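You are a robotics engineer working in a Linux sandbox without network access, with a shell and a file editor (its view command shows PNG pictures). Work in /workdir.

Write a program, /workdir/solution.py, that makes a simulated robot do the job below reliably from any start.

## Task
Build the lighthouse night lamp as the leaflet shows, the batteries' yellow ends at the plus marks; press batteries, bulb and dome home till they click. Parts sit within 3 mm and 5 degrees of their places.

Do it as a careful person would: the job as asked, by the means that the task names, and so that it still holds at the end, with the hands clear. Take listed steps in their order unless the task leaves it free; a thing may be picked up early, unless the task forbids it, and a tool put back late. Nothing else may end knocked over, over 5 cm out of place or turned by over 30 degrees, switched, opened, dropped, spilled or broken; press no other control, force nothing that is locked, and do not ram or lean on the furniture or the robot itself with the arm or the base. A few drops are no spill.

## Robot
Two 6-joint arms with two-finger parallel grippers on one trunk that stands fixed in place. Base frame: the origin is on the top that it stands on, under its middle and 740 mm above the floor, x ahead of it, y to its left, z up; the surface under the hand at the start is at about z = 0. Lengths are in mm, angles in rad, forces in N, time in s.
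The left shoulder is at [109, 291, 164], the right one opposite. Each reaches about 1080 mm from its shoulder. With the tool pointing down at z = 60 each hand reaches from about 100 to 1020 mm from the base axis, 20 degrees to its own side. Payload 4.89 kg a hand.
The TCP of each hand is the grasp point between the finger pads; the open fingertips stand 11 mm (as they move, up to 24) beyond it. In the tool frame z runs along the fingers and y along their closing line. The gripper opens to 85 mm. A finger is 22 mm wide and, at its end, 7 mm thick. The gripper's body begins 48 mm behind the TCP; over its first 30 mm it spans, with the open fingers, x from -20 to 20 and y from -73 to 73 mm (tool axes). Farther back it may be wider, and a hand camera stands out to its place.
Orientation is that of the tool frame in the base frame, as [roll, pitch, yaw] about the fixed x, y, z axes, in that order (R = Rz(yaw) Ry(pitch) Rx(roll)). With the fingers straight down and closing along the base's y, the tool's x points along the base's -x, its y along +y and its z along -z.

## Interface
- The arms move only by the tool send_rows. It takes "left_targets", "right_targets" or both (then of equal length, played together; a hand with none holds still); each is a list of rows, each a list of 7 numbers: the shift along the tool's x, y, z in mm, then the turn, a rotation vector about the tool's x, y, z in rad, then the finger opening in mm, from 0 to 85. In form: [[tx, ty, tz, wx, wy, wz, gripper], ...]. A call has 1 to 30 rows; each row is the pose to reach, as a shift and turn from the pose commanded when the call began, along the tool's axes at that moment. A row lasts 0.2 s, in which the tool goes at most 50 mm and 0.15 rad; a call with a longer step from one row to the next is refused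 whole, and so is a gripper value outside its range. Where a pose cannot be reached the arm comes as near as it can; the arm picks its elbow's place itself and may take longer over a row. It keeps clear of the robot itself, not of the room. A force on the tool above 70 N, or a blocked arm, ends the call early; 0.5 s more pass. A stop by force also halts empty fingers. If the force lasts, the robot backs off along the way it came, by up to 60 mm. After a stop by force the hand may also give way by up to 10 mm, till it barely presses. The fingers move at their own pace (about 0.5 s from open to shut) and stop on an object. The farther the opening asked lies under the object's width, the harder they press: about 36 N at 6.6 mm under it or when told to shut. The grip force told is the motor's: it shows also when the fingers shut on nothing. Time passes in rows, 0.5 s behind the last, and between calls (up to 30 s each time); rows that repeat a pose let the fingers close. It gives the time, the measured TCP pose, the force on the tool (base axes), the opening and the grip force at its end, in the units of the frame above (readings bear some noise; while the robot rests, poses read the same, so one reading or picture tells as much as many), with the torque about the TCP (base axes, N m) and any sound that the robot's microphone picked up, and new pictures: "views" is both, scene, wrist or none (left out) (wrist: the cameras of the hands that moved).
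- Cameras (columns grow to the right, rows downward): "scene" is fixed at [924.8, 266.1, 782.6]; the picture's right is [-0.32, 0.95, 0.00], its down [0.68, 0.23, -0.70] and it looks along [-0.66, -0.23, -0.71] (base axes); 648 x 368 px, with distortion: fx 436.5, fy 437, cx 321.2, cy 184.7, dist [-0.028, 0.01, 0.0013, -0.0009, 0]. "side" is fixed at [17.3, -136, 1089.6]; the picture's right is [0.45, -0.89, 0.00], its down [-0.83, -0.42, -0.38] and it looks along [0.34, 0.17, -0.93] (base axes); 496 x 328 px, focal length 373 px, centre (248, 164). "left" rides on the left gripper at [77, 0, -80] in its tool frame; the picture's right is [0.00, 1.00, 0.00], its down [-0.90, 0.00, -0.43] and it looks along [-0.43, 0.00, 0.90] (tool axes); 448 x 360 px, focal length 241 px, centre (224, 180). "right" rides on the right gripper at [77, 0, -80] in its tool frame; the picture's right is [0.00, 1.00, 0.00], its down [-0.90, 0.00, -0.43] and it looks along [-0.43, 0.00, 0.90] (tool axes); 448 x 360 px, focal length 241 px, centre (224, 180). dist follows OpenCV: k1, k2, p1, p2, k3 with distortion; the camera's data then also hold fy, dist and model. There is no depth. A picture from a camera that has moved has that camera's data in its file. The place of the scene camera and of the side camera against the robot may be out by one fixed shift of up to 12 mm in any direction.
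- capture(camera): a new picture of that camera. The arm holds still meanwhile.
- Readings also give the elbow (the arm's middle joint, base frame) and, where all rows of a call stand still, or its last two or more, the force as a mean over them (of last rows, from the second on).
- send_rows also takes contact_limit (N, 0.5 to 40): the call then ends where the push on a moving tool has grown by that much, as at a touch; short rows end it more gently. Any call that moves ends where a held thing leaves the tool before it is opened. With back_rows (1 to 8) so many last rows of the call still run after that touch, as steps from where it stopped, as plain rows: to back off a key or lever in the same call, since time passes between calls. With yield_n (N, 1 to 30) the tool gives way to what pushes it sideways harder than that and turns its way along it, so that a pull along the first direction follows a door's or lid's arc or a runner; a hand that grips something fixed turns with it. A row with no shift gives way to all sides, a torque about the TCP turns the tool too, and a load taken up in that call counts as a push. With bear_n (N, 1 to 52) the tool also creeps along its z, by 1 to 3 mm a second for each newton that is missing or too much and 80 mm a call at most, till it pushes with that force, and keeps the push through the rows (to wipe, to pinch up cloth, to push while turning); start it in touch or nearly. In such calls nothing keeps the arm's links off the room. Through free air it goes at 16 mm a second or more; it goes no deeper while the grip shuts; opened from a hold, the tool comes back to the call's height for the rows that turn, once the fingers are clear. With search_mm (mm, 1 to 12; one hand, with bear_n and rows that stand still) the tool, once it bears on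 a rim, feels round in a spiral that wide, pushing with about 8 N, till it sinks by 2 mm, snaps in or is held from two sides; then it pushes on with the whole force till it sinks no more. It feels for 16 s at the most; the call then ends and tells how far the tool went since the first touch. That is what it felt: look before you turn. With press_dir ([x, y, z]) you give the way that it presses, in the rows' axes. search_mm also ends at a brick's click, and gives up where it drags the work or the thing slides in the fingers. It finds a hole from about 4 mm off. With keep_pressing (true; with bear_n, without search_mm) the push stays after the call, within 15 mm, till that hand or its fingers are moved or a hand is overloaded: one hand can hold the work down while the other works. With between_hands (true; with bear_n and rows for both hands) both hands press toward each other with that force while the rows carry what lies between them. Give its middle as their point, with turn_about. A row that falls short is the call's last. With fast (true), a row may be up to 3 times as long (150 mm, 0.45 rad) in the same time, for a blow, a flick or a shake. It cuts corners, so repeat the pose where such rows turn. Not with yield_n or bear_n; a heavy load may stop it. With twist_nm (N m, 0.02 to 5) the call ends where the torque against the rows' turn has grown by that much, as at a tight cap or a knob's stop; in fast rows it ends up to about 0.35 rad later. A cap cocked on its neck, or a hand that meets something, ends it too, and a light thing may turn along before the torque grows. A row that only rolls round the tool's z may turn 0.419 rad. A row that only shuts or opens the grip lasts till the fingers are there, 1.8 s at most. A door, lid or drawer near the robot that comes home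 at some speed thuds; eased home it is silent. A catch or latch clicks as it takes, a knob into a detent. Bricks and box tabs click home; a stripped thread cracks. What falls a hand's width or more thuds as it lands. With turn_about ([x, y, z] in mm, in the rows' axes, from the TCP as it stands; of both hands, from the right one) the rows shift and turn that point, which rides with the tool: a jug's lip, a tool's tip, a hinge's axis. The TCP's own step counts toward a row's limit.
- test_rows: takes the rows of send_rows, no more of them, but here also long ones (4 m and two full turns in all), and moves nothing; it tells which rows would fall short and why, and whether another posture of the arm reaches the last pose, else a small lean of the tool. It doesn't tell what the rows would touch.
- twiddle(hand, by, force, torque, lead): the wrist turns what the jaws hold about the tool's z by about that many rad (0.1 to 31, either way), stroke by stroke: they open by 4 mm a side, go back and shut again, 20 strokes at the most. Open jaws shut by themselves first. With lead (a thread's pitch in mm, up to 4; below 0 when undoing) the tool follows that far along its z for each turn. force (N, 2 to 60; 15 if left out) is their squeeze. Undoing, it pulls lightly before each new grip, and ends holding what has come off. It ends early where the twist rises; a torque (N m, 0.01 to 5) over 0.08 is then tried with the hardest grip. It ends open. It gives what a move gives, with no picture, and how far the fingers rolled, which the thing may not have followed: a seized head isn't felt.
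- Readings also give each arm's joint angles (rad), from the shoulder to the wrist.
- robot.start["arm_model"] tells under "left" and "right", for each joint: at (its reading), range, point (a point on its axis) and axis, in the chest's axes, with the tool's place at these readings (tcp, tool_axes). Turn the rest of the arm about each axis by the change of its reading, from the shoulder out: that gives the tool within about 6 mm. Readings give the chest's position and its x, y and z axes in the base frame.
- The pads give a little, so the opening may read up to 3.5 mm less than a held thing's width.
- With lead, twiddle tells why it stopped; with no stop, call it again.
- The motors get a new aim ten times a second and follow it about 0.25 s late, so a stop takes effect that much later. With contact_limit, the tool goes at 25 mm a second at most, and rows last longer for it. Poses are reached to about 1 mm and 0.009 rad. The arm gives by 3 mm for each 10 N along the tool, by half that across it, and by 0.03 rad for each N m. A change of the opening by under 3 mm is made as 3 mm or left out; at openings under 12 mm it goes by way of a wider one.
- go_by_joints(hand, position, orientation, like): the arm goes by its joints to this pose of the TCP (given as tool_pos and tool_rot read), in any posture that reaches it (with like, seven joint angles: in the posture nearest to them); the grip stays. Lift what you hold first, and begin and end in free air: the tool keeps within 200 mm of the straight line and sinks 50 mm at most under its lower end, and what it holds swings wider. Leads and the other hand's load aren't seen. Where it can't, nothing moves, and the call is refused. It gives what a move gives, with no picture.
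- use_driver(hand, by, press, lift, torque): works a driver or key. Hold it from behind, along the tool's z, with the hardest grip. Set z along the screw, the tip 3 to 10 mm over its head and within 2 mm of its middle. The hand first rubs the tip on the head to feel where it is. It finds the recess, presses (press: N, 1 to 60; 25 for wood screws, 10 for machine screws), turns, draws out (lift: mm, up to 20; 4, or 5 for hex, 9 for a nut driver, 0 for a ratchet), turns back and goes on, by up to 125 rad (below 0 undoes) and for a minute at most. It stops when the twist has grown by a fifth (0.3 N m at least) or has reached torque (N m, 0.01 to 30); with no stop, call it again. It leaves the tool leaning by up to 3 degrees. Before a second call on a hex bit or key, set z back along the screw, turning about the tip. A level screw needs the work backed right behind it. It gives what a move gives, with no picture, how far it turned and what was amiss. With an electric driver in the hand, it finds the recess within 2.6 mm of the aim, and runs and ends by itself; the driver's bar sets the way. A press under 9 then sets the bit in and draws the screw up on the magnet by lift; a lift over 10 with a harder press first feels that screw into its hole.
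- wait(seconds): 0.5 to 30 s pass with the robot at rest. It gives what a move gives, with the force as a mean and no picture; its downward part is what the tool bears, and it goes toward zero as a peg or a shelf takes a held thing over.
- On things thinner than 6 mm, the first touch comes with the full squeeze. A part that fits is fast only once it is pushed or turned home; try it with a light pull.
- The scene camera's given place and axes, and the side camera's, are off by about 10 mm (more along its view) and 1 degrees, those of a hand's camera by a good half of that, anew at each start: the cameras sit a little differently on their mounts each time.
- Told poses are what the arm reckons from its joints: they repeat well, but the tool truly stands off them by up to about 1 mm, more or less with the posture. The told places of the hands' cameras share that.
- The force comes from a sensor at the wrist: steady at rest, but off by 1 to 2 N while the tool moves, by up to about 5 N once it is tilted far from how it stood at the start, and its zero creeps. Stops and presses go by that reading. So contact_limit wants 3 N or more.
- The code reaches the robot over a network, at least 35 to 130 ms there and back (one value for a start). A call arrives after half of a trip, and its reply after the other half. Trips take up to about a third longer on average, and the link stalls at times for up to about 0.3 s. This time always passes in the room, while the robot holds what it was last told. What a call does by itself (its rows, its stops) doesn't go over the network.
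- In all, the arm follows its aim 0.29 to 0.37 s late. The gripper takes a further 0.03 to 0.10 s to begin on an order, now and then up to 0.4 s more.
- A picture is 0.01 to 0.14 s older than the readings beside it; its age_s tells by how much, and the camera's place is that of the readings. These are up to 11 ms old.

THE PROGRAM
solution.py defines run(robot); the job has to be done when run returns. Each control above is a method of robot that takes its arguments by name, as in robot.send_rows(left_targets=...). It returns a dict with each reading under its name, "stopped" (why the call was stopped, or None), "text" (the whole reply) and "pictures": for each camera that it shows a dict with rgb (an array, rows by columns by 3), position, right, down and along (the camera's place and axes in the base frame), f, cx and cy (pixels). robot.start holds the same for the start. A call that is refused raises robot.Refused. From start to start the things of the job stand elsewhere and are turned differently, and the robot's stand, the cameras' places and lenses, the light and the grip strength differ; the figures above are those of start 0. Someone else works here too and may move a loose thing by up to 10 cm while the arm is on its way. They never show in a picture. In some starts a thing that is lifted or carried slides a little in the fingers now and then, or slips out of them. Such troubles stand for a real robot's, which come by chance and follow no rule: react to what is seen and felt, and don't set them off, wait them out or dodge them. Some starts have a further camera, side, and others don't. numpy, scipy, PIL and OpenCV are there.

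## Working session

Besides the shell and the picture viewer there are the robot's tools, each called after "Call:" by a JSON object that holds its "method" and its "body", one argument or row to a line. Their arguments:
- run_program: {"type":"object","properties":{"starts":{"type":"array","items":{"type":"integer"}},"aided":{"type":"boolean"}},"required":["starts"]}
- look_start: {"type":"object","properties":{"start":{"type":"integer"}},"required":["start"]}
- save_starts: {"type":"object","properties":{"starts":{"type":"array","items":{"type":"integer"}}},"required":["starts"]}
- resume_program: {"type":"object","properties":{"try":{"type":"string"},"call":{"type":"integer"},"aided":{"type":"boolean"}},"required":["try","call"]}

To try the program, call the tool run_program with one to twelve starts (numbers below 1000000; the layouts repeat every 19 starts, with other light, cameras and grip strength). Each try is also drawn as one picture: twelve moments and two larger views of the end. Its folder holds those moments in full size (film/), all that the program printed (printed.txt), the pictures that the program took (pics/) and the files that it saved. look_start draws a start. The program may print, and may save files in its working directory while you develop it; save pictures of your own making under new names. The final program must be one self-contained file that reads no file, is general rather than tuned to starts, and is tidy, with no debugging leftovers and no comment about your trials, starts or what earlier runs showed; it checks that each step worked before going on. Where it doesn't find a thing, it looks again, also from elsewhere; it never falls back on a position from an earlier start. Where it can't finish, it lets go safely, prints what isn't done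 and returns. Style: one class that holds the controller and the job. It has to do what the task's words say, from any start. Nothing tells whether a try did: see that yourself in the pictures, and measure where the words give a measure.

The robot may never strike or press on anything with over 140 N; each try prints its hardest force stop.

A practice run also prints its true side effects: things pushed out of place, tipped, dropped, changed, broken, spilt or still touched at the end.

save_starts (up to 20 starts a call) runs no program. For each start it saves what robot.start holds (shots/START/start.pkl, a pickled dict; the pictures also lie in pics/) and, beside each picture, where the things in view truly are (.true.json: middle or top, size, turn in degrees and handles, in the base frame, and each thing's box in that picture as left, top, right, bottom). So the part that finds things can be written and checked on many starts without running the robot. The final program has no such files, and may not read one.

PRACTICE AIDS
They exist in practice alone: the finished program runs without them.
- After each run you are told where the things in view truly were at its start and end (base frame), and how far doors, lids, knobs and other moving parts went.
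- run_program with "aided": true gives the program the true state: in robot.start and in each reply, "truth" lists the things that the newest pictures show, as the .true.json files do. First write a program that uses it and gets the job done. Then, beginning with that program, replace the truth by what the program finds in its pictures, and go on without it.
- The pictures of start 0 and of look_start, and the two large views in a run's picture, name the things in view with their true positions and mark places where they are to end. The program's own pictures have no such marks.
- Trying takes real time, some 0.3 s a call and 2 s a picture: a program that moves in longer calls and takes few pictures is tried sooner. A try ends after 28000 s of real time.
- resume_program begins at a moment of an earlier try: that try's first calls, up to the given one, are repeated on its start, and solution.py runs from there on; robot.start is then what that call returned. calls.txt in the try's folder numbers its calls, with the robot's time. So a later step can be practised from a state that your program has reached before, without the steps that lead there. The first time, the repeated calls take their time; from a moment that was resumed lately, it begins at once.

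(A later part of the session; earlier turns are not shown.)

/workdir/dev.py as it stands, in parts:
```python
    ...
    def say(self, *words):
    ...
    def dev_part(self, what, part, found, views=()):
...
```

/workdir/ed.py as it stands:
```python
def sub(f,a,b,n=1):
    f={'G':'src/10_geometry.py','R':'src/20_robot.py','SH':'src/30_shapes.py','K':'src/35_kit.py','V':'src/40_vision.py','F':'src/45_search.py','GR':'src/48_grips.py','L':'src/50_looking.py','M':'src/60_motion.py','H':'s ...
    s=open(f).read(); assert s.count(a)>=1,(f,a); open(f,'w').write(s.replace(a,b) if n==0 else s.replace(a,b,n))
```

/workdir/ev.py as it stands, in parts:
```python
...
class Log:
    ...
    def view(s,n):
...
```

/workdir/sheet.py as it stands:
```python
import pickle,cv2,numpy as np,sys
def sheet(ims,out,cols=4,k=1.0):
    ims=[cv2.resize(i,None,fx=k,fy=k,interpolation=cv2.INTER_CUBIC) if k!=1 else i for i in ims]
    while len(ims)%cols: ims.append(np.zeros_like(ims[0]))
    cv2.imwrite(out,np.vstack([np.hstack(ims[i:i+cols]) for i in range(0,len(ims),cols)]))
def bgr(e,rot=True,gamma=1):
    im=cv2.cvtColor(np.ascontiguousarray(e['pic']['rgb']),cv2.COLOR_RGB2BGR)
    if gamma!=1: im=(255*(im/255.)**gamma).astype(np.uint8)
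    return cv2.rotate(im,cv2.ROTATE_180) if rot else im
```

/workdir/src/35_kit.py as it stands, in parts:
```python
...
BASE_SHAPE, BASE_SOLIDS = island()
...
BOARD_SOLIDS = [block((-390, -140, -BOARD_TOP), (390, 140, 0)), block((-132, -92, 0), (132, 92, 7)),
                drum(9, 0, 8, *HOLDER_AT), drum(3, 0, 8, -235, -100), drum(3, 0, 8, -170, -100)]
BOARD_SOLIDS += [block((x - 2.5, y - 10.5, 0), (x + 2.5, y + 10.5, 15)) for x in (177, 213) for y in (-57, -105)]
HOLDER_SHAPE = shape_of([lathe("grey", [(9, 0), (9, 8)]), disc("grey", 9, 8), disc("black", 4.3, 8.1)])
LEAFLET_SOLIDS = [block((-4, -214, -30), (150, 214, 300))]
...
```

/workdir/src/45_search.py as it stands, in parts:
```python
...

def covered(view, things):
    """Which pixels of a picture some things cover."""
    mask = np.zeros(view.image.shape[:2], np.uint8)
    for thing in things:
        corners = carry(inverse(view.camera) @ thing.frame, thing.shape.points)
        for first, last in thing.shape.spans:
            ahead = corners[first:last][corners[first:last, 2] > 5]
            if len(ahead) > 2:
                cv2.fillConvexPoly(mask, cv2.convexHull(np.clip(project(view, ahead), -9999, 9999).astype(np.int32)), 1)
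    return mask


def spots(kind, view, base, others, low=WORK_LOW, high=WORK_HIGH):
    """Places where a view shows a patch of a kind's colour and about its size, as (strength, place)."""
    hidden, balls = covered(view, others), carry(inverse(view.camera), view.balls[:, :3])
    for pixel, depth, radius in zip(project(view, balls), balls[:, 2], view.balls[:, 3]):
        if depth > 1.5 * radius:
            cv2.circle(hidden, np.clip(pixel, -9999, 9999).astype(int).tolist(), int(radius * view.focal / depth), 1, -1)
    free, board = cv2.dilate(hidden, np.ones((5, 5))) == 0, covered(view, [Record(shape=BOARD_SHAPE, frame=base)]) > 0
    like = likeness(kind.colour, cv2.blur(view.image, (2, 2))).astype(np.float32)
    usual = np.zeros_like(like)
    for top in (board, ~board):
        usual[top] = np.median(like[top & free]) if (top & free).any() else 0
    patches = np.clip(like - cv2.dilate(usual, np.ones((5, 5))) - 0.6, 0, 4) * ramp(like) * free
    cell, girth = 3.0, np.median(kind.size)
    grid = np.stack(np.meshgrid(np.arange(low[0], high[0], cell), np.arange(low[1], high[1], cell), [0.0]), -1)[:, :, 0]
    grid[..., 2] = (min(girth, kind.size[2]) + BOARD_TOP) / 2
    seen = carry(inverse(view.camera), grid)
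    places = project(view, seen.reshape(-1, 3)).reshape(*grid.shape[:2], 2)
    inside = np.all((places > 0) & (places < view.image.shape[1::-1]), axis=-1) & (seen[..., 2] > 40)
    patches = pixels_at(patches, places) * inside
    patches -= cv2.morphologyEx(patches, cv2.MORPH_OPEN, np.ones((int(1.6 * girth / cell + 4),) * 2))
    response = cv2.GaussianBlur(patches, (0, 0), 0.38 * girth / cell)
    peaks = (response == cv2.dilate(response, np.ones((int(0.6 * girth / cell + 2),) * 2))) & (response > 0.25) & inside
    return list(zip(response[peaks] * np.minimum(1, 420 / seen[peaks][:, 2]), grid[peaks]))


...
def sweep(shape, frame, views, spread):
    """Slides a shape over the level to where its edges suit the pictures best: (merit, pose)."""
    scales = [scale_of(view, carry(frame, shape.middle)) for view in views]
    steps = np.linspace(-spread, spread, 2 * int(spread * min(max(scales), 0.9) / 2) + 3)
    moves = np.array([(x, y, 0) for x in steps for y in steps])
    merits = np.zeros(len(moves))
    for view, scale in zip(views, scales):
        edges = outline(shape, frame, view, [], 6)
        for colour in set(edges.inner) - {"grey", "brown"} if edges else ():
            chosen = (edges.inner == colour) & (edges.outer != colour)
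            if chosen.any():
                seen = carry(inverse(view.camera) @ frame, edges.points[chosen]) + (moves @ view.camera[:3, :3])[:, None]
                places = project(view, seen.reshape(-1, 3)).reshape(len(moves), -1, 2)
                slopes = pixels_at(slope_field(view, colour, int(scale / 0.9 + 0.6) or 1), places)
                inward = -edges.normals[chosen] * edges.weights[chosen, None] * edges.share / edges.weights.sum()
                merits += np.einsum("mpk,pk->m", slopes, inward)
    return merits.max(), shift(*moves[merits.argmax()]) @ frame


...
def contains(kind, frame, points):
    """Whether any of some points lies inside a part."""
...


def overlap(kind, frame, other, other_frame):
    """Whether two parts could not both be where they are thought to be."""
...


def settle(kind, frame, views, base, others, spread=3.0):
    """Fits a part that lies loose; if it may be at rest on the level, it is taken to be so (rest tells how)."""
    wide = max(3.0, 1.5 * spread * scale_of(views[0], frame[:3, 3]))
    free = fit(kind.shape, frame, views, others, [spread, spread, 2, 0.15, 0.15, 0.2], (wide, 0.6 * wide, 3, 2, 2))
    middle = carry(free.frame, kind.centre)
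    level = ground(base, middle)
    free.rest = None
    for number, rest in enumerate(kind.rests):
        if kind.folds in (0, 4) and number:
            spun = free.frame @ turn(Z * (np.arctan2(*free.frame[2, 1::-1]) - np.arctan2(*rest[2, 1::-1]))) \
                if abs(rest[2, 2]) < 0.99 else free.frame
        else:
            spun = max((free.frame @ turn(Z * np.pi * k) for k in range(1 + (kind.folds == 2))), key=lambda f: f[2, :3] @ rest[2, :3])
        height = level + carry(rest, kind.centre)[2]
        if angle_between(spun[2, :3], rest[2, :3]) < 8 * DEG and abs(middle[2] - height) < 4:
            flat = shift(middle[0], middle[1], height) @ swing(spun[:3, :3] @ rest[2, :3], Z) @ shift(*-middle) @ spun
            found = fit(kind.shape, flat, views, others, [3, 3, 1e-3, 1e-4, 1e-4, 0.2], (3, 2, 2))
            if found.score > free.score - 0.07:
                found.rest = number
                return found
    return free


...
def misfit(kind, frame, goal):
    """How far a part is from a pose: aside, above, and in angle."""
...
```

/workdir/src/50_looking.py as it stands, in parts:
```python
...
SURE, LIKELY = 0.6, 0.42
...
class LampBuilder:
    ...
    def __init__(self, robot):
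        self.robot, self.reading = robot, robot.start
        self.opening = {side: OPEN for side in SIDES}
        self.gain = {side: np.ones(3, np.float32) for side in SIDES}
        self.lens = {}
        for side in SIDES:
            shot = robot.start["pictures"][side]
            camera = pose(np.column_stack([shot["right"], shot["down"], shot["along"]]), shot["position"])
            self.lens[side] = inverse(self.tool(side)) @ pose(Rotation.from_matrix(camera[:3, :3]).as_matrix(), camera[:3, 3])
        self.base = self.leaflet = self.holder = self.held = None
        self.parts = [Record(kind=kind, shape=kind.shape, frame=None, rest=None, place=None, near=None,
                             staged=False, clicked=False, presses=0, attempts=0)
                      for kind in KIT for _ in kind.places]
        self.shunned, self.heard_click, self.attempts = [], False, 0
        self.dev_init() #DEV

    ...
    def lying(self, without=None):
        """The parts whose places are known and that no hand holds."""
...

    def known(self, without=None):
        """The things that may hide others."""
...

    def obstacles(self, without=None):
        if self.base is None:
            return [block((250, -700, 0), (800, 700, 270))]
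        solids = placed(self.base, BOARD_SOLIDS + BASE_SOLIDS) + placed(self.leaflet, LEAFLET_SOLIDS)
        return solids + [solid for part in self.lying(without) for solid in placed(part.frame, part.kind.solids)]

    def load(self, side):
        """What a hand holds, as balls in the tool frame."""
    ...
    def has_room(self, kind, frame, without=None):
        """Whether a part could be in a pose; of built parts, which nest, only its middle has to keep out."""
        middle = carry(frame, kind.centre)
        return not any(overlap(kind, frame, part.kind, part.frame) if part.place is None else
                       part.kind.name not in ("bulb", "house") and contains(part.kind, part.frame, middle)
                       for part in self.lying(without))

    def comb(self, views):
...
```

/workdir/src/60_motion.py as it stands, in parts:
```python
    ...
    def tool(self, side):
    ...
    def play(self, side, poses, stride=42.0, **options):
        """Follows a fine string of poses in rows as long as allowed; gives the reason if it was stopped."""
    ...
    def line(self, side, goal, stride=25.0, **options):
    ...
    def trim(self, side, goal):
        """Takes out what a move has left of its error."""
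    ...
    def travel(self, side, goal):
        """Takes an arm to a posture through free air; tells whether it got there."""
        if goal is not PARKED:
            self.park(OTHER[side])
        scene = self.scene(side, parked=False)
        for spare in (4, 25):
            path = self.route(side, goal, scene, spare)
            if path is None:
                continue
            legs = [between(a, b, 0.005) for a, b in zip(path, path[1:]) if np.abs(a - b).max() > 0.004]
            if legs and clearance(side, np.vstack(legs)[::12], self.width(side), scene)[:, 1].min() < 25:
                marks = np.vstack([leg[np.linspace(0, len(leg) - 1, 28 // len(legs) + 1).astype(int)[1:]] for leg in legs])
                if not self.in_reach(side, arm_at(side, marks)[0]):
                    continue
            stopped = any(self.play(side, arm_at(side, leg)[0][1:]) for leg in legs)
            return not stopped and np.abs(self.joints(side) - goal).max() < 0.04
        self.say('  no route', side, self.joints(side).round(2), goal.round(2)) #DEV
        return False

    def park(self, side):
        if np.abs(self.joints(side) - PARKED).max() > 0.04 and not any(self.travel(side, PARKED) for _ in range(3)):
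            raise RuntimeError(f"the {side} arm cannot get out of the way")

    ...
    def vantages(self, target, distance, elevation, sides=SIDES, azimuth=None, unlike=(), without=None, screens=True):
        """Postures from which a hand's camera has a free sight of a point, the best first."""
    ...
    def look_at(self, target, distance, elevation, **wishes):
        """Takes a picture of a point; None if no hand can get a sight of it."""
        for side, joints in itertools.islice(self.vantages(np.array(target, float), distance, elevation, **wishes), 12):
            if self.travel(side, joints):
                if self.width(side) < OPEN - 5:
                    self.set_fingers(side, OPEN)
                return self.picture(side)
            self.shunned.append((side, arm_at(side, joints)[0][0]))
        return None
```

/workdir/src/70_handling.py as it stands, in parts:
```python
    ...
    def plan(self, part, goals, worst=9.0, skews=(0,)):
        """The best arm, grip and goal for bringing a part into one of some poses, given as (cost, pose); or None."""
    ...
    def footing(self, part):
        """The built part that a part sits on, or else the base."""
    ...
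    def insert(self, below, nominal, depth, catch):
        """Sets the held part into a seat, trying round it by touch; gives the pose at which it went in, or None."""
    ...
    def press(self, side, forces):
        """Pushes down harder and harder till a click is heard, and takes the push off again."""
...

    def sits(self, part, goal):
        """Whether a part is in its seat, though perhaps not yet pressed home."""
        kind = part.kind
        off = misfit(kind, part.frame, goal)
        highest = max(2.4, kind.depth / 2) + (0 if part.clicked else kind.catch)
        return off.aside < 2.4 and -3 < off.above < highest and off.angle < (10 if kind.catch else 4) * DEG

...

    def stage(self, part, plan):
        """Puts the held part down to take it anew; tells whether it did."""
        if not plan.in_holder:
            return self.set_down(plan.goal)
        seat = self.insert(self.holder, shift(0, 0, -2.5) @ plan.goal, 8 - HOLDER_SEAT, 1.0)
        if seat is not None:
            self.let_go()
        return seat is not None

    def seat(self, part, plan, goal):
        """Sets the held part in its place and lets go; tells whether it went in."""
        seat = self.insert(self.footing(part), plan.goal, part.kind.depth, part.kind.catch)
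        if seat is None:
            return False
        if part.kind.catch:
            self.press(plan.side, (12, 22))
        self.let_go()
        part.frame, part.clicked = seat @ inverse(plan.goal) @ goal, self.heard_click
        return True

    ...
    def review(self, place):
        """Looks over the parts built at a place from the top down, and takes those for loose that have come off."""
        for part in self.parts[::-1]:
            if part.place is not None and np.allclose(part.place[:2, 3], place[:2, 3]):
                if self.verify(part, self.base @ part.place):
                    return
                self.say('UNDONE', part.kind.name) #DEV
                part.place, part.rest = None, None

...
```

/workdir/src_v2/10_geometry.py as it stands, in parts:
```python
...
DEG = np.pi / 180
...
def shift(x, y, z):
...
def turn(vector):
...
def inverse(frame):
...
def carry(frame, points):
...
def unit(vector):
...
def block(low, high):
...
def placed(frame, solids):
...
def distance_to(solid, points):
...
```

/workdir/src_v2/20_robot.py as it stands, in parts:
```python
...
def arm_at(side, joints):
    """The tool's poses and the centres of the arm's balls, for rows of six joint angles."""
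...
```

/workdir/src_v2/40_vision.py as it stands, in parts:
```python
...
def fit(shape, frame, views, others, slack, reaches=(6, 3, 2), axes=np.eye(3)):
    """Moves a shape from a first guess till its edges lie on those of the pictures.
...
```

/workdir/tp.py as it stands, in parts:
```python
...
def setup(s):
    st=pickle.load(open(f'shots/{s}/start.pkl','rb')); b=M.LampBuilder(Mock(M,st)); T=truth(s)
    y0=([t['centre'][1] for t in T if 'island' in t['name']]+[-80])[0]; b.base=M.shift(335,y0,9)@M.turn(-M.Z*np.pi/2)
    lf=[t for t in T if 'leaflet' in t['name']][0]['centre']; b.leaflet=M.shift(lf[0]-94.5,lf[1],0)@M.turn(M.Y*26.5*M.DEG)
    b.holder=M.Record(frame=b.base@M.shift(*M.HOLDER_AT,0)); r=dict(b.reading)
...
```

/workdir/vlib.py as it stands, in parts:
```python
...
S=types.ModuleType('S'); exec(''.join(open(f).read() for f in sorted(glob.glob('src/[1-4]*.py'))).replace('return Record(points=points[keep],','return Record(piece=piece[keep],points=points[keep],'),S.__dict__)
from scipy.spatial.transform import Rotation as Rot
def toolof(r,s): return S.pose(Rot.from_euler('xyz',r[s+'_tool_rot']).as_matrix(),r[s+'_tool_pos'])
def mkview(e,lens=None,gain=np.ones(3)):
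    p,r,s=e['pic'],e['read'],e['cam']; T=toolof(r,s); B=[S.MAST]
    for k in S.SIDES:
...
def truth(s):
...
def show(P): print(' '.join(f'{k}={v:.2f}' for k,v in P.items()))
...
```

View /workdir/v/a.png

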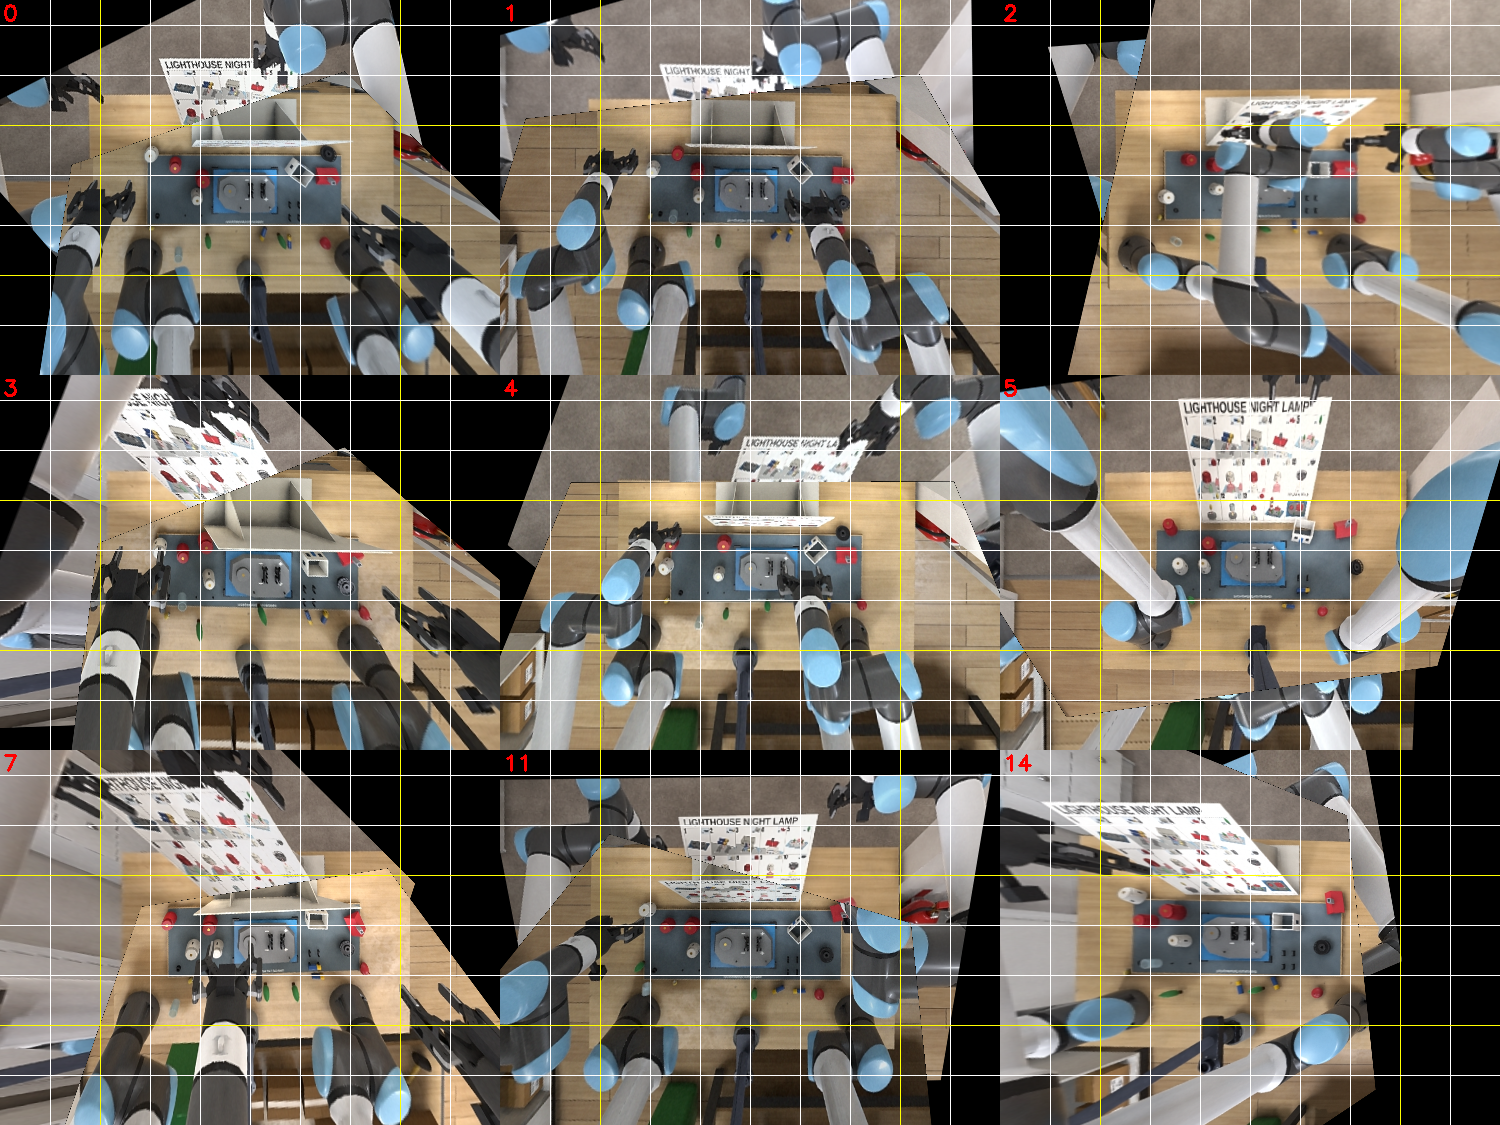

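```bash
cd /workdir && head -3 runs/015_start49/calls.txt | cut -c1-300; awk '/172[0-9]\.|174[0-9]\.|175[0-3]\./' runs/015_start49/calls.txt | cut -c1-260 | head -20; python3 - <<'E'
from vlib import *
np.set_printoptions(suppress=True)
t,a=S.arm_at('right',S.PARKED); print(t[0].round(2)); print(a[0].min(0).round(),a[0].max(0).round())
E
sed -n 26,132p src/20_robot.py; ls runs/015_start49/film
```

```text
1 1.5 s send_rows
2 2.9 s send_rows
3 8.0 s send_rows
1045 1720.0 s send_rows
1046 1722.0 s send_rows
1047 1723.1 s send_rows
1048 1724.5 s send_rows
1049 1725.9 s send_rows
1050 1727.4 s send_rows
1051 1729.2 s send_rows
1057 1742.2 s send_rows
1058 1743.2 s send_rows
1059 1744.6 s send_rows
1060 1745.6 s send_rows
1061 1748.1 s send_rows
1062 1749.3 s send_rows
1063 1751.9 s send_rows
1064 1753.5 s send_rows
[[  -0.85   -0.52   -0.    -14.77]
 [  -0.52    0.85    0.   -141.25]
 [   0.      0.     -1.    601.13]
 [   0.      0.      0.      1.  ]]
[-114. -541.  164.] [ 104. -141.  863.]
def arm_at(side, joints):
    """The tool's poses and the centres of the arm's balls, for rows of six joint angles."""
    pan, lift, elbow, wrist, lean, roll = np.atleast_2d(joints).T[..., None]
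    ahead, aside = np.cos(pan) * X + np.sin(pan) * Y, np.cos(pan) * Y - np.sin(pan) * X

    def tipped(angle):
        return ahead * np.sin(angle) + Z * np.cos(angle)

    pitch = lift + elbow - wrist
    forward = tipped(pitch + np.pi / 2)
    knee = SHOULDER + UPPER_ARM * tipped(lift)
    end = knee + FOREARM * tipped(lift + elbow)
    centre = end + OFFSET * aside + WRIST * forward
    along = aside * np.cos(lean) - tipped(pitch) * np.sin(lean)
    across = -forward * np.cos(roll) - np.cross(along, forward) * np.sin(roll)
    stations = [SHOULDER + 30 * aside, SHOULDER + 150 * aside, SHOULDER + 138 * aside, knee + 138 * aside,
                knee + 150 * aside, knee + 7 * aside, end + 7 * aside, end - 10 * aside, end + OFFSET * aside,
                end + OFFSET * aside - 20 * forward, centre, centre - 20 * along, centre + 105 * along]
    balls = np.concatenate([np.linspace(stations[a], stations[b], n, axis=1) for a, b, n, _ in LINKS], 1)
    flip = MIRROR[side]
    tools = np.tile(np.eye(4), (len(pan), 1, 1))
    tools[:, :3] = np.stack([across * flip, np.cross(along * flip, across * flip), along * flip,
                             (centre + TOOL * along) * flip], -1)
    return tools, balls * flip


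def joints_for(side, tool):
    """The joint angles that reach a pose with the elbow up, or None."""
    across, _, along, place = tool[:3].T * MIRROR[side]
    centre = place - TOOL * along - SHOULDER
    spread = np.hypot(centre[0], centre[1])
    if spread < OFFSET + 35:
        return None
    pan = np.arctan2(centre[1], centre[0]) - np.arcsin(OFFSET / spread)
    ahead, aside = heading(pan), heading(pan + np.pi / 2)
    pitch = np.arctan2(-along @ ahead, -along[2])
    forward = ahead * np.cos(pitch) - Z * np.sin(pitch)
    end = centre - WRIST * forward
    bend = ((end @ ahead) ** 2 + end[2] ** 2 - UPPER_ARM ** 2 - FOREARM ** 2) / (2 * UPPER_ARM * FOREARM)
    if abs(bend) >= 1:
        return None
    elbow = np.arccos(bend)
    lift = np.arctan2(end @ ahead, end[2]) - np.arctan2(FOREARM * np.sin(elbow), UPPER_ARM + FOREARM * bend)
    roll = np.arctan2(across @ np.cross(forward, along), -across @ forward)
    joints = np.array([pan, lift, elbow, lift + elbow - pitch, np.arccos(np.clip(along @ aside, -1, 1)), roll])
    return joints if np.all(joints >= JOINT_LOW) and np.all(joints <= JOINT_HIGH) else None


def fingertip(opening):
    """How far the fingertips stand beyond the TCP; they advance as they shut."""
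    return 11 + 0.925 * (np.sqrt(57.15 ** 2 - (opening / 2 - 4.9) ** 2) - 43.04)


@lru_cache(maxsize=64)
def hand_balls(opening):
    """The gripper with its camera as balls in the tool frame."""
    tip, y = fingertip(opening), opening / 2
    joint = (0, 56 + opening / 9, -59 - 0.31 * opening)
    finger = [beads((-9, y + d, tip - 2), (9, y + d, tip - 2), 4, 2) for d in (2, 5)]
    finger += [beads((x, y + 6, tip - 11), (x, y + 6, tip - 35), 4, 6) for x in (-6, 0, 6)]
    finger += [beads((x, y + 9, tip - 45), (x, 13, -75), 5, 8) for x in (-11, 11)]
    finger += [beads((x, y + 17, tip - 46), (x, y + 25, tip - 49), 2, 9) for x in (-5, 5)]
    finger = np.vstack(finger + [beads((0, y + 25, tip - 58), joint, 4, 11)])
    body = [beads((0, -20, -68), (0, 20, -68), 3, 20), beads((0, -26, -90), (0, 26, -90), 2, 22),
            beads((0, 0, -122), (0, 0, -140), 2, 42), beads((-45, -12, -96), (-45, 12, -96), 2, 21),
            beads((79, -8, -97), (79, 8, -97), 2, 21), beads((45, 0, -115), (60, 0, -108), 2, 12)]
    return np.vstack([finger, finger * [1, -1, 1, 1]] + body)


def guard_balls(opening):
    """The balls round its hand that the robot keeps off its own body."""
    knuckle, tip = 33.5 + 0.3 * opening, opening / 2 + 1.5
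    return np.array([(0, knuckle, -62, 42), (0, -knuckle, -62, 42), (0, tip, 0, 35), (0, -tip, 0, 35),
                     (70, 0, -105, 48), (-24, 0, -102, 54)])


def clearance(side, joints, opening, scene, load=np.zeros((0, 4))):
    """For rows of joint angles: the gap to the things, and the room beyond what the robot keeps from itself."""
    tools, arm = arm_at(side, joints)
    guard, balls = guard_balls(opening), np.vstack([hand_balls(opening), load])
    hand = np.vstack([guard, balls])
    points = np.concatenate([arm, hand[:, :3] @ tools[:, :3, :3].transpose(0, 2, 1) + tools[:, None, :3, 3]], 1)
    radii = np.concatenate([ARM_RADII, hand[:, 3]])
    link = np.concatenate([LINK_OF, np.full(len(guard), len(LINKS)), np.full(len(balls), len(LINKS) + 1)])
    real, outline = link != len(LINKS), link <= len(LINKS)
    kept = radii + np.where(link < len(LINKS), 22, 0)

    def to_solid(solid, chosen, sizes):
        return (distance_to(solid, points[:, chosen]) - sizes[chosen]).min(1)

    def to_balls(others, chosen, sizes):
        gaps = (cdist(points[:, chosen].reshape(-1, 3), others[:, :3]) - others[:, 3]).min(1)
        return (gaps.reshape(len(points), -1) - sizes[chosen]).min(1)

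    things = [(points[:, real, 2] - radii[real]).min(1), to_balls(np.vstack([MAST, scene.arm]), real, radii) - 4]
    things += [to_solid(solid, real & (link >= 3), radii) for solid in COLUMN["left"] + COLUMN["right"]]
    reach = cdist(points.reshape(-1, 3), [s.frame[:3, 3] for s in scene.solids]) - np.tile(radii, len(points))[:, None]
    things += [to_solid(solid, real, radii) for solid, nearest in zip(scene.solids, reach.min(0))
               if nearest - np.linalg.norm(solid.half) < 25]
    own = [to_solid(solid, outline & (link >= 3), kept) for solid in COLUMN["left"] + COLUMN["right"]]
    own += [to_balls(MAST, link <= 4, kept) - 3, to_balls(scene.arm, outline, kept)]
    for inner, outer in ((link <= 1, outline & (link >= 5)), (link == 3, link == len(LINKS))):
        apart = np.linalg.norm(points[:, inner, None] - points[:, None, outer], axis=-1)
        own.append((apart - radii[inner, None] - kept[outer]).min((1, 2)))
    return np.column_stack([np.min(things, 0), np.min(own, 0)])


00_0s.png
01_54s.png
02_114s.png
03_183s.png
04_288s.png
05_447s.png
06_688s.png
07_850s.png
08_1046s.png
09_1286s.png
10_1584s.png
11_1930s.png
```

```bash
cd /workdir && cat > tmp.py <<'E'
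from ev import *
import pickle
L=Log('015_start49')
def grid(z): 
    xs=np.arange(1100,-400,-3.75); ys=np.arange(-300,-1500,-3.0)
    return np.dstack([np.repeat(xs[:,None],len(ys),1),np.repeat(ys[None],len(xs),0),np.full((len(xs),len(ys)),z)])
def rect(rgb,R,pos,f,cx,cy,lab):
    c=(grid(-740.)-pos)@R; u=c[...,0]/c[...,2]*f+cx; v=c[...,1]/c[...,2]*f+cy; u[c[...,2]<0]=-9
    out=cv2.remap(rgb[...,::-1].copy(),u.astype('f4'),v.astype('f4'),1)
    for y in range(-400,-1500,-200): cv2.line(out,(int((-300-y)/3),0),(int((-300-y)/3),400),(0,255,255) if y==-600 else (255,255,255),1)
    for x in range(-200,1001,200): cv2.line(out,(0,int((1100-x)/3.75)),(400,int((1100-x)/3.75)),(0,255,255) if x in(0,600) else (255,255,255),1)
    cv2.putText(out,lab,(3,20),0,.6,(0,0,255),2); return out
ims=[]
for n in (198,199,200):
    v=L.view(n); ims.append(rect(v.raw,v.camera[:3,:3],v.camera[:3,3],v.focal,*v.middle,str(n)))
for s in (2,5,8,9,12):
    st=pickle.load(open(f'shots/{s}/start.pkl','rb')); p=st['pictures']['scene']; ims.append(cv2.resize(p['rgb'][...,::-1],(400,400)))
sheet(ims,'v/a.png',4)
E
python3 tmp.py
```

```text
(no output)
```

View /workdir/v/a.png

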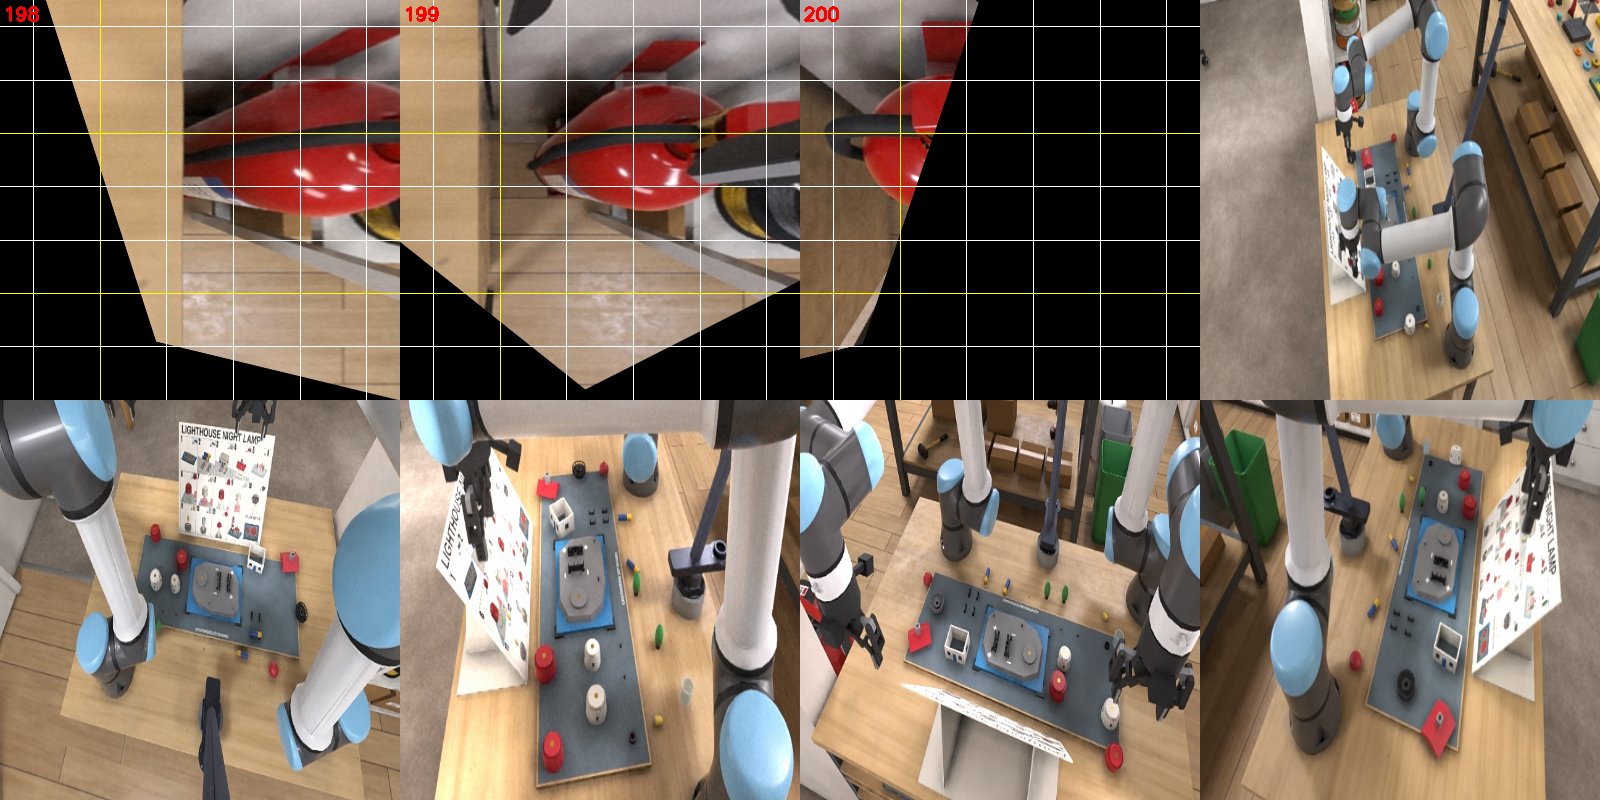

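```bash
cd /workdir && cat > tmp.py <<'E'
from ed import sub
sub('K','''HOLDER_SHAPE =''','''# Past the table's right edge stands a wall with a fire extinguisher.
ROOM_SOLIDS = [block((600, 225, -700), (1600, 600, 1500)), block((610, 50, -700), (1000, 260, 130))]
HOLDER_SHAPE =''')
sub('L','BOARD_SOLIDS + BASE_SOLIDS)','ROOM_SOLIDS + BOARD_SOLIDS + BASE_SOLIDS)')
sub('F','''def covered(''','''def on_table(base, points):
    local = carry(inverse(base), points)
    return (np.abs(local[..., 0]) < 545) & (np.abs(local[..., 1] + 20) < 330)


def covered(''')
sub('F','''& (seen[..., 2] > 40)
    patches = pixels''','''& (seen[..., 2] > 40) & on_table(base, grid)
    patches = pixels''')
sub('L','''        return not any(overlap(kind, frame, part.kind, part.frame) if part.place is None else
                       part.kind.name not in ("bulb", "house") and contains(part.kind, part.frame, middle)
                       for part in self.lying(without))
''','''        taken = any(overlap(kind, frame, part.kind, part.frame) if part.place is None else
                    part.kind.name not in ("bulb", "house") and contains(part.kind, part.frame, middle)
                    for part in self.lying(without))
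        return on_table(self.base, middle) and not taken
''')
sub('F','''    free.rest = None
    for''','''    free.rest = None
    # The pictures tell little about how a small round part leans.
    lean, margin = (14 * DEG, 0.2) if kind.size.max() < 30 else (8 * DEG, 0.07)
    for''')
sub('F','< 8 * DEG and abs(middle[2] - height) < 4','< lean and abs(middle[2] - height) < 4')
sub('F','free.score - 0.07','free.score - margin')
sub('M','''            stopped = any(self.play(side, arm_at(side, leg)[0][1:]) for leg in legs)
            return not stopped and np.abs(self.joints(side) - goal).max() < 0.04
''','''            for leg in legs:
                stopped = self.play(side, arm_at(side, leg)[0][1:])
                if stopped:
                    if re.search("force|blocked", stopped):
                        self.recoil(side, leg)
                    return False
            return np.abs(self.joints(side) - goal).max() < 0.04
''')
sub('M','''    def park(self''','''    def recoil(self, side, leg):
        """Goes back along a way on which the arm has met something."""
        here = np.abs(leg - self.joints(side)).max(1).argmin()
        self.play(side, arm_at(side, leg[max(0, here - 70):here + 1][::-1])[0], 20)
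        self.bumps += 1
        if self.bumps > 2:
            raise RuntimeError("the arms keep meeting something that the cameras have not shown")

    def park(self''')
sub('L','self.shunned, self.heard_click, self.attempts = [], False, 0','self.shunned, self.heard_click, self.attempts, self.bumps = [], False, 0, 0')
sub('M','''        for side, joints in itertools.islice(self.vantages(np.array(target, float), distance, elevation, **wishes), 12):
''','''        choices = (choice for more in ({}, {"screens": False})
                   for choice in self.vantages(np.array(target, float), distance, elevation, **{**wishes, **more}))
        for side, joints in itertools.islice(choices, 12):
''')
s=open('src/70_handling.py').read()
a=s.index('    def sits('); b=s.index('    def stage(')
s=s[:a]+'''    def sits(self, part, goal, leeway=1.0):
        """Whether a part is in its seat, though perhaps not yet pressed home."""
        kind, below = part.kind, self.footing(part)
        off = misfit(kind, part.frame, goal)
        drift = np.linalg.norm((below.frame - self.base @ below.place)[:2, 3])
        highest = max(2.4, kind.depth / 2) + (0 if part.clicked else kind.catch)
        return off.aside < 2.4 * leeway + drift and -3 * leeway < off.above < highest * leeway \\
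            and off.angle < (10 if kind.catch else 4) * DEG * leeway

    def look_over(self, part, views=()):
        """Looks at a part in its seat from above and from the side, and gives what the views show."""
        kind, views = part.kind, list(views)
        for elevation in (60, 35)[len(views):]:
            views += filter(None, [self.look_at(carry(part.frame, kind.centre), 110 + 0.9 * kind.size.max(), elevation * DEG,
                                                unlike=views, without=part)])
        found = max((fit(kind.shape, shift(0, 0, raised) @ part.frame, views, self.known(part), [2, 2, 1.5, 0.03, 0.03, 0.05],
                         (5, 3, 2)) for raised in (0, kind.depth)), key=lambda f: f.score)
        self.dev_part('built', part, found, views) #DEV
        if found.score > LIKELY:
            part.frame = found.frame
        return found

    def verify(self, part, goal, views=()):
        return self.look_over(part, views).score > LIKELY and self.sits(part, goal)

'''+s[b:]
open('src/70_handling.py','w').write(s)
sub('H','''                if self.verify(part, self.base @ part.place):
                    return
''','''                before, found = part.frame, self.look_over(part)
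                if found.shown < 0.6 or found.score > 0.3 and self.sits(part, self.base @ part.place, 1.5):
                    part.frame = before
                    return
''')
sub('H','''        seat = self.insert(self.footing(part), plan.goal, part.kind.depth, part.kind.catch)
        if seat is None:
            return False
        if part.kind.catch:
            self.press(plan.side, (12, 22))
''','''        side, below = plan.side, self.footing(part)
        seat = self.insert(below, plan.goal, part.kind.depth, part.kind.catch)
        if seat is None:
            return False
        drift = (below.frame - self.base @ below.place)[:3, 3] * [1, 1, 0]
        if part.kind.catch:
            self.press(side, (12, 22))
        elif np.linalg.norm(drift) > 0.8:
            # The seats have some play, which is used to keep the tower over its foot.
            seat = shift(*-unit(drift) * 0.9) @ seat
            self.trim(side, shift(*-unit(drift) * 0.9) @ self.tool(side))
            self.say('  centred', drift.round(1), self.reading[side + '_ft_force']) #DEV
''')
E
python3 tmp.py && python3 mk.py && cat tp.py | head -40 && cat > tmp.py <<'E'
from vlib import *
for s in range(19):
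    st=pickle.load(open(f'shots/{s}/start.pkl','rb')); y0=[t for t in truth(s) if 'leaflet' in t['name']][0]['centre'][1]
    b=[t for t in truth(s) if 'island' in t['name']]; y0=b[0]['centre'][1] if b else y0
    base=S.shift(335,y0,9)@S.turn(-S.Z*np.pi/2); sc=S.Record(solids=S.placed(base,S.ROOM_SOLIDS),arm=np.array([[5e3,0,0,1]]))
    q=np.delete(st['right_joint angles'],2); t,a=S.arm_at('right',q)
    print(s,y0,t[0][:3,3].round(),round(min((S.distance_to(x,a[0])-S.ARM_RADII).min() for x in sc.solids)),end=' | ')
E
python3 tmp.py
```

```text
"""offline planner check from true layouts"""
import sys,time,pickle,numpy as np,types
from vlib import truth
from mock import Mock
M=types.ModuleType('M'); exec(open('solution.py').read(),M.__dict__)
def setup(s):
    st=pickle.load(open(f'shots/{s}/start.pkl','rb')); b=M.LampBuilder(Mock(M,st)); T=truth(s)
    y0=([t['centre'][1] for t in T if 'island' in t['name']]+[-80])[0]; b.base=M.shift(335,y0,9)@M.turn(-M.Z*np.pi/2)
    lf=[t for t in T if 'leaflet' in t['name']][0]['centre']; b.leaflet=M.shift(lf[0]-94.5,lf[1],0)@M.turn(M.Y*26.5*M.DEG)
    b.holder=M.Record(frame=b.base@M.shift(*M.HOLDER_AT,0)); r=dict(b.reading)
    for side in M.SIDES: r[side+'_joint angles']=np.insert(M.PARKED,2,0)
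    b.reading=r; rng=np.random.default_rng(s)
    for k in M.KIT:
        n=b.NM.get(k.name,k.name.replace(' ring',' tower ring'))
        for p,t in zip([p for p in b.parts if p.kind is k],[t for t in T if t['name']==n]):
            c=np.array(t['centre']); Y=M.turn(M.Z*t['yaw']*M.DEG); mid=M.shift(0,0,-max(M.top_of(s) for s in k.solids)/2); p.rest=0
            if k.name=='battery': p.frame=M.shift(*c)@Y@M.turn(M.Y*np.pi/2)@mid; p.rest=1 if c[2] in(7,16) else None
            elif t['tilt']>60: p.frame=M.shift(*c)@M.turn(M.Z*t['yaw']*M.DEG)@M.turn(M.Y*t['tilt']*M.DEG)@mid; p.rest=1 if t['tilt']<95 else None
            elif t['tilt']:
                l=M.carry(M.inverse(b.base),c); kk=np.argmax(np.abs(l[:2])-(390,140)); p.rest=None
                p.frame=M.shift(*c)@M.turn(np.cross(M.Z,b.base[:3,kk]*np.sign(l[kk]))*t['tilt']*M.DEG)@Y@mid
            else: p.frame=M.shift(*c)@Y@mid
    return b
def one(s):
    b=setup(s); out=[]
    for k in M.KIT:
        for place,p in zip(k.places,[p for p in b.parts if p.kind is k]):
            if p.frame is None: continue
            txt=''
            for _ in range(4):
                t0=time.time(); d=b.plan(p,[(0,g) for g in M.alike(k,b.base@place)],9 if txt and abs(p.frame[2,2]-place[2,2])<.1 else 3) if p.rest is not None else None
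                pl=d or b.plan_regrip(p,b.base@place)
                if not pl: txt+=f' NONE {time.time()-t0:.0f}s'; break
                pick,put=M.grip_pose(k,p.frame,pl.grip),pl.goal@pl.grip.local
                if pl.cost>1.6 or not d or time.time()-t0>4 or txt: txt+=f" {'' if d else 'S'}{pl.side[0]}{pl.cost:.1f}/{np.degrees(np.arccos(min(1,-pick[2,2]))):.0f}/{np.degrees(np.arccos(min(1,-put[2,2]))):.0f}/{time.time()-t0:.0f}s{'K' if pl.grip.skew else ''}{'E' if pl.grip.width in(25,50,56) else ''}"
                p.frame=M.shift(0,0,-2.5*getattr(pl,'in_holder',0))@pl.goal; p.rest=0; txt+='H'*getattr(pl,'in_holder',0)
                if d: break
            p.frame=b.base@place; p.place=place
            if txt: out.append(k.name[:9]+txt)
    return f'{s}: '+' | '.join(out)
0 20.0 [ 543. -140.  357.] 239 | 1 20.0 [ 547. -123.  334.] 254 | 2 -80.0 [ 506. -242.  254.] 274 | 3 -30.0 [ 549. -284.  259.] 188 | 4 -80.0 [ 533. -175.  350.] 311 | 5 20.0 [557. -70. 338.] 298 | 6 -80.0 [ 566. -291.  316.] 221 | 7 -80.0 [ 506. -396.  321.] 209 | 8 -80.0 [ 575. -456.  288.] 132 | 9 -89.0 [ 640. -407.  284.] 126 | 10 -80.0 [ 494. -266.  251.] 266 | 11 20.0 [ 653. -282.  272.] 111 | 12 20.0 [ 550. -107.  319.] 266 | 13 20.0 [ 535. -170.  355.] 219 | 14 20.0 [474. -24. 294.] 332 | 15 20.0 [ 587. -160.  287.] 217 | 16 20.0 [552. -97. 300.] 274 | 17 -80.0 [ 575. -162.  339.] 315 | 18 -80.0 [ 528. -275.  300.] 246 | 
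```

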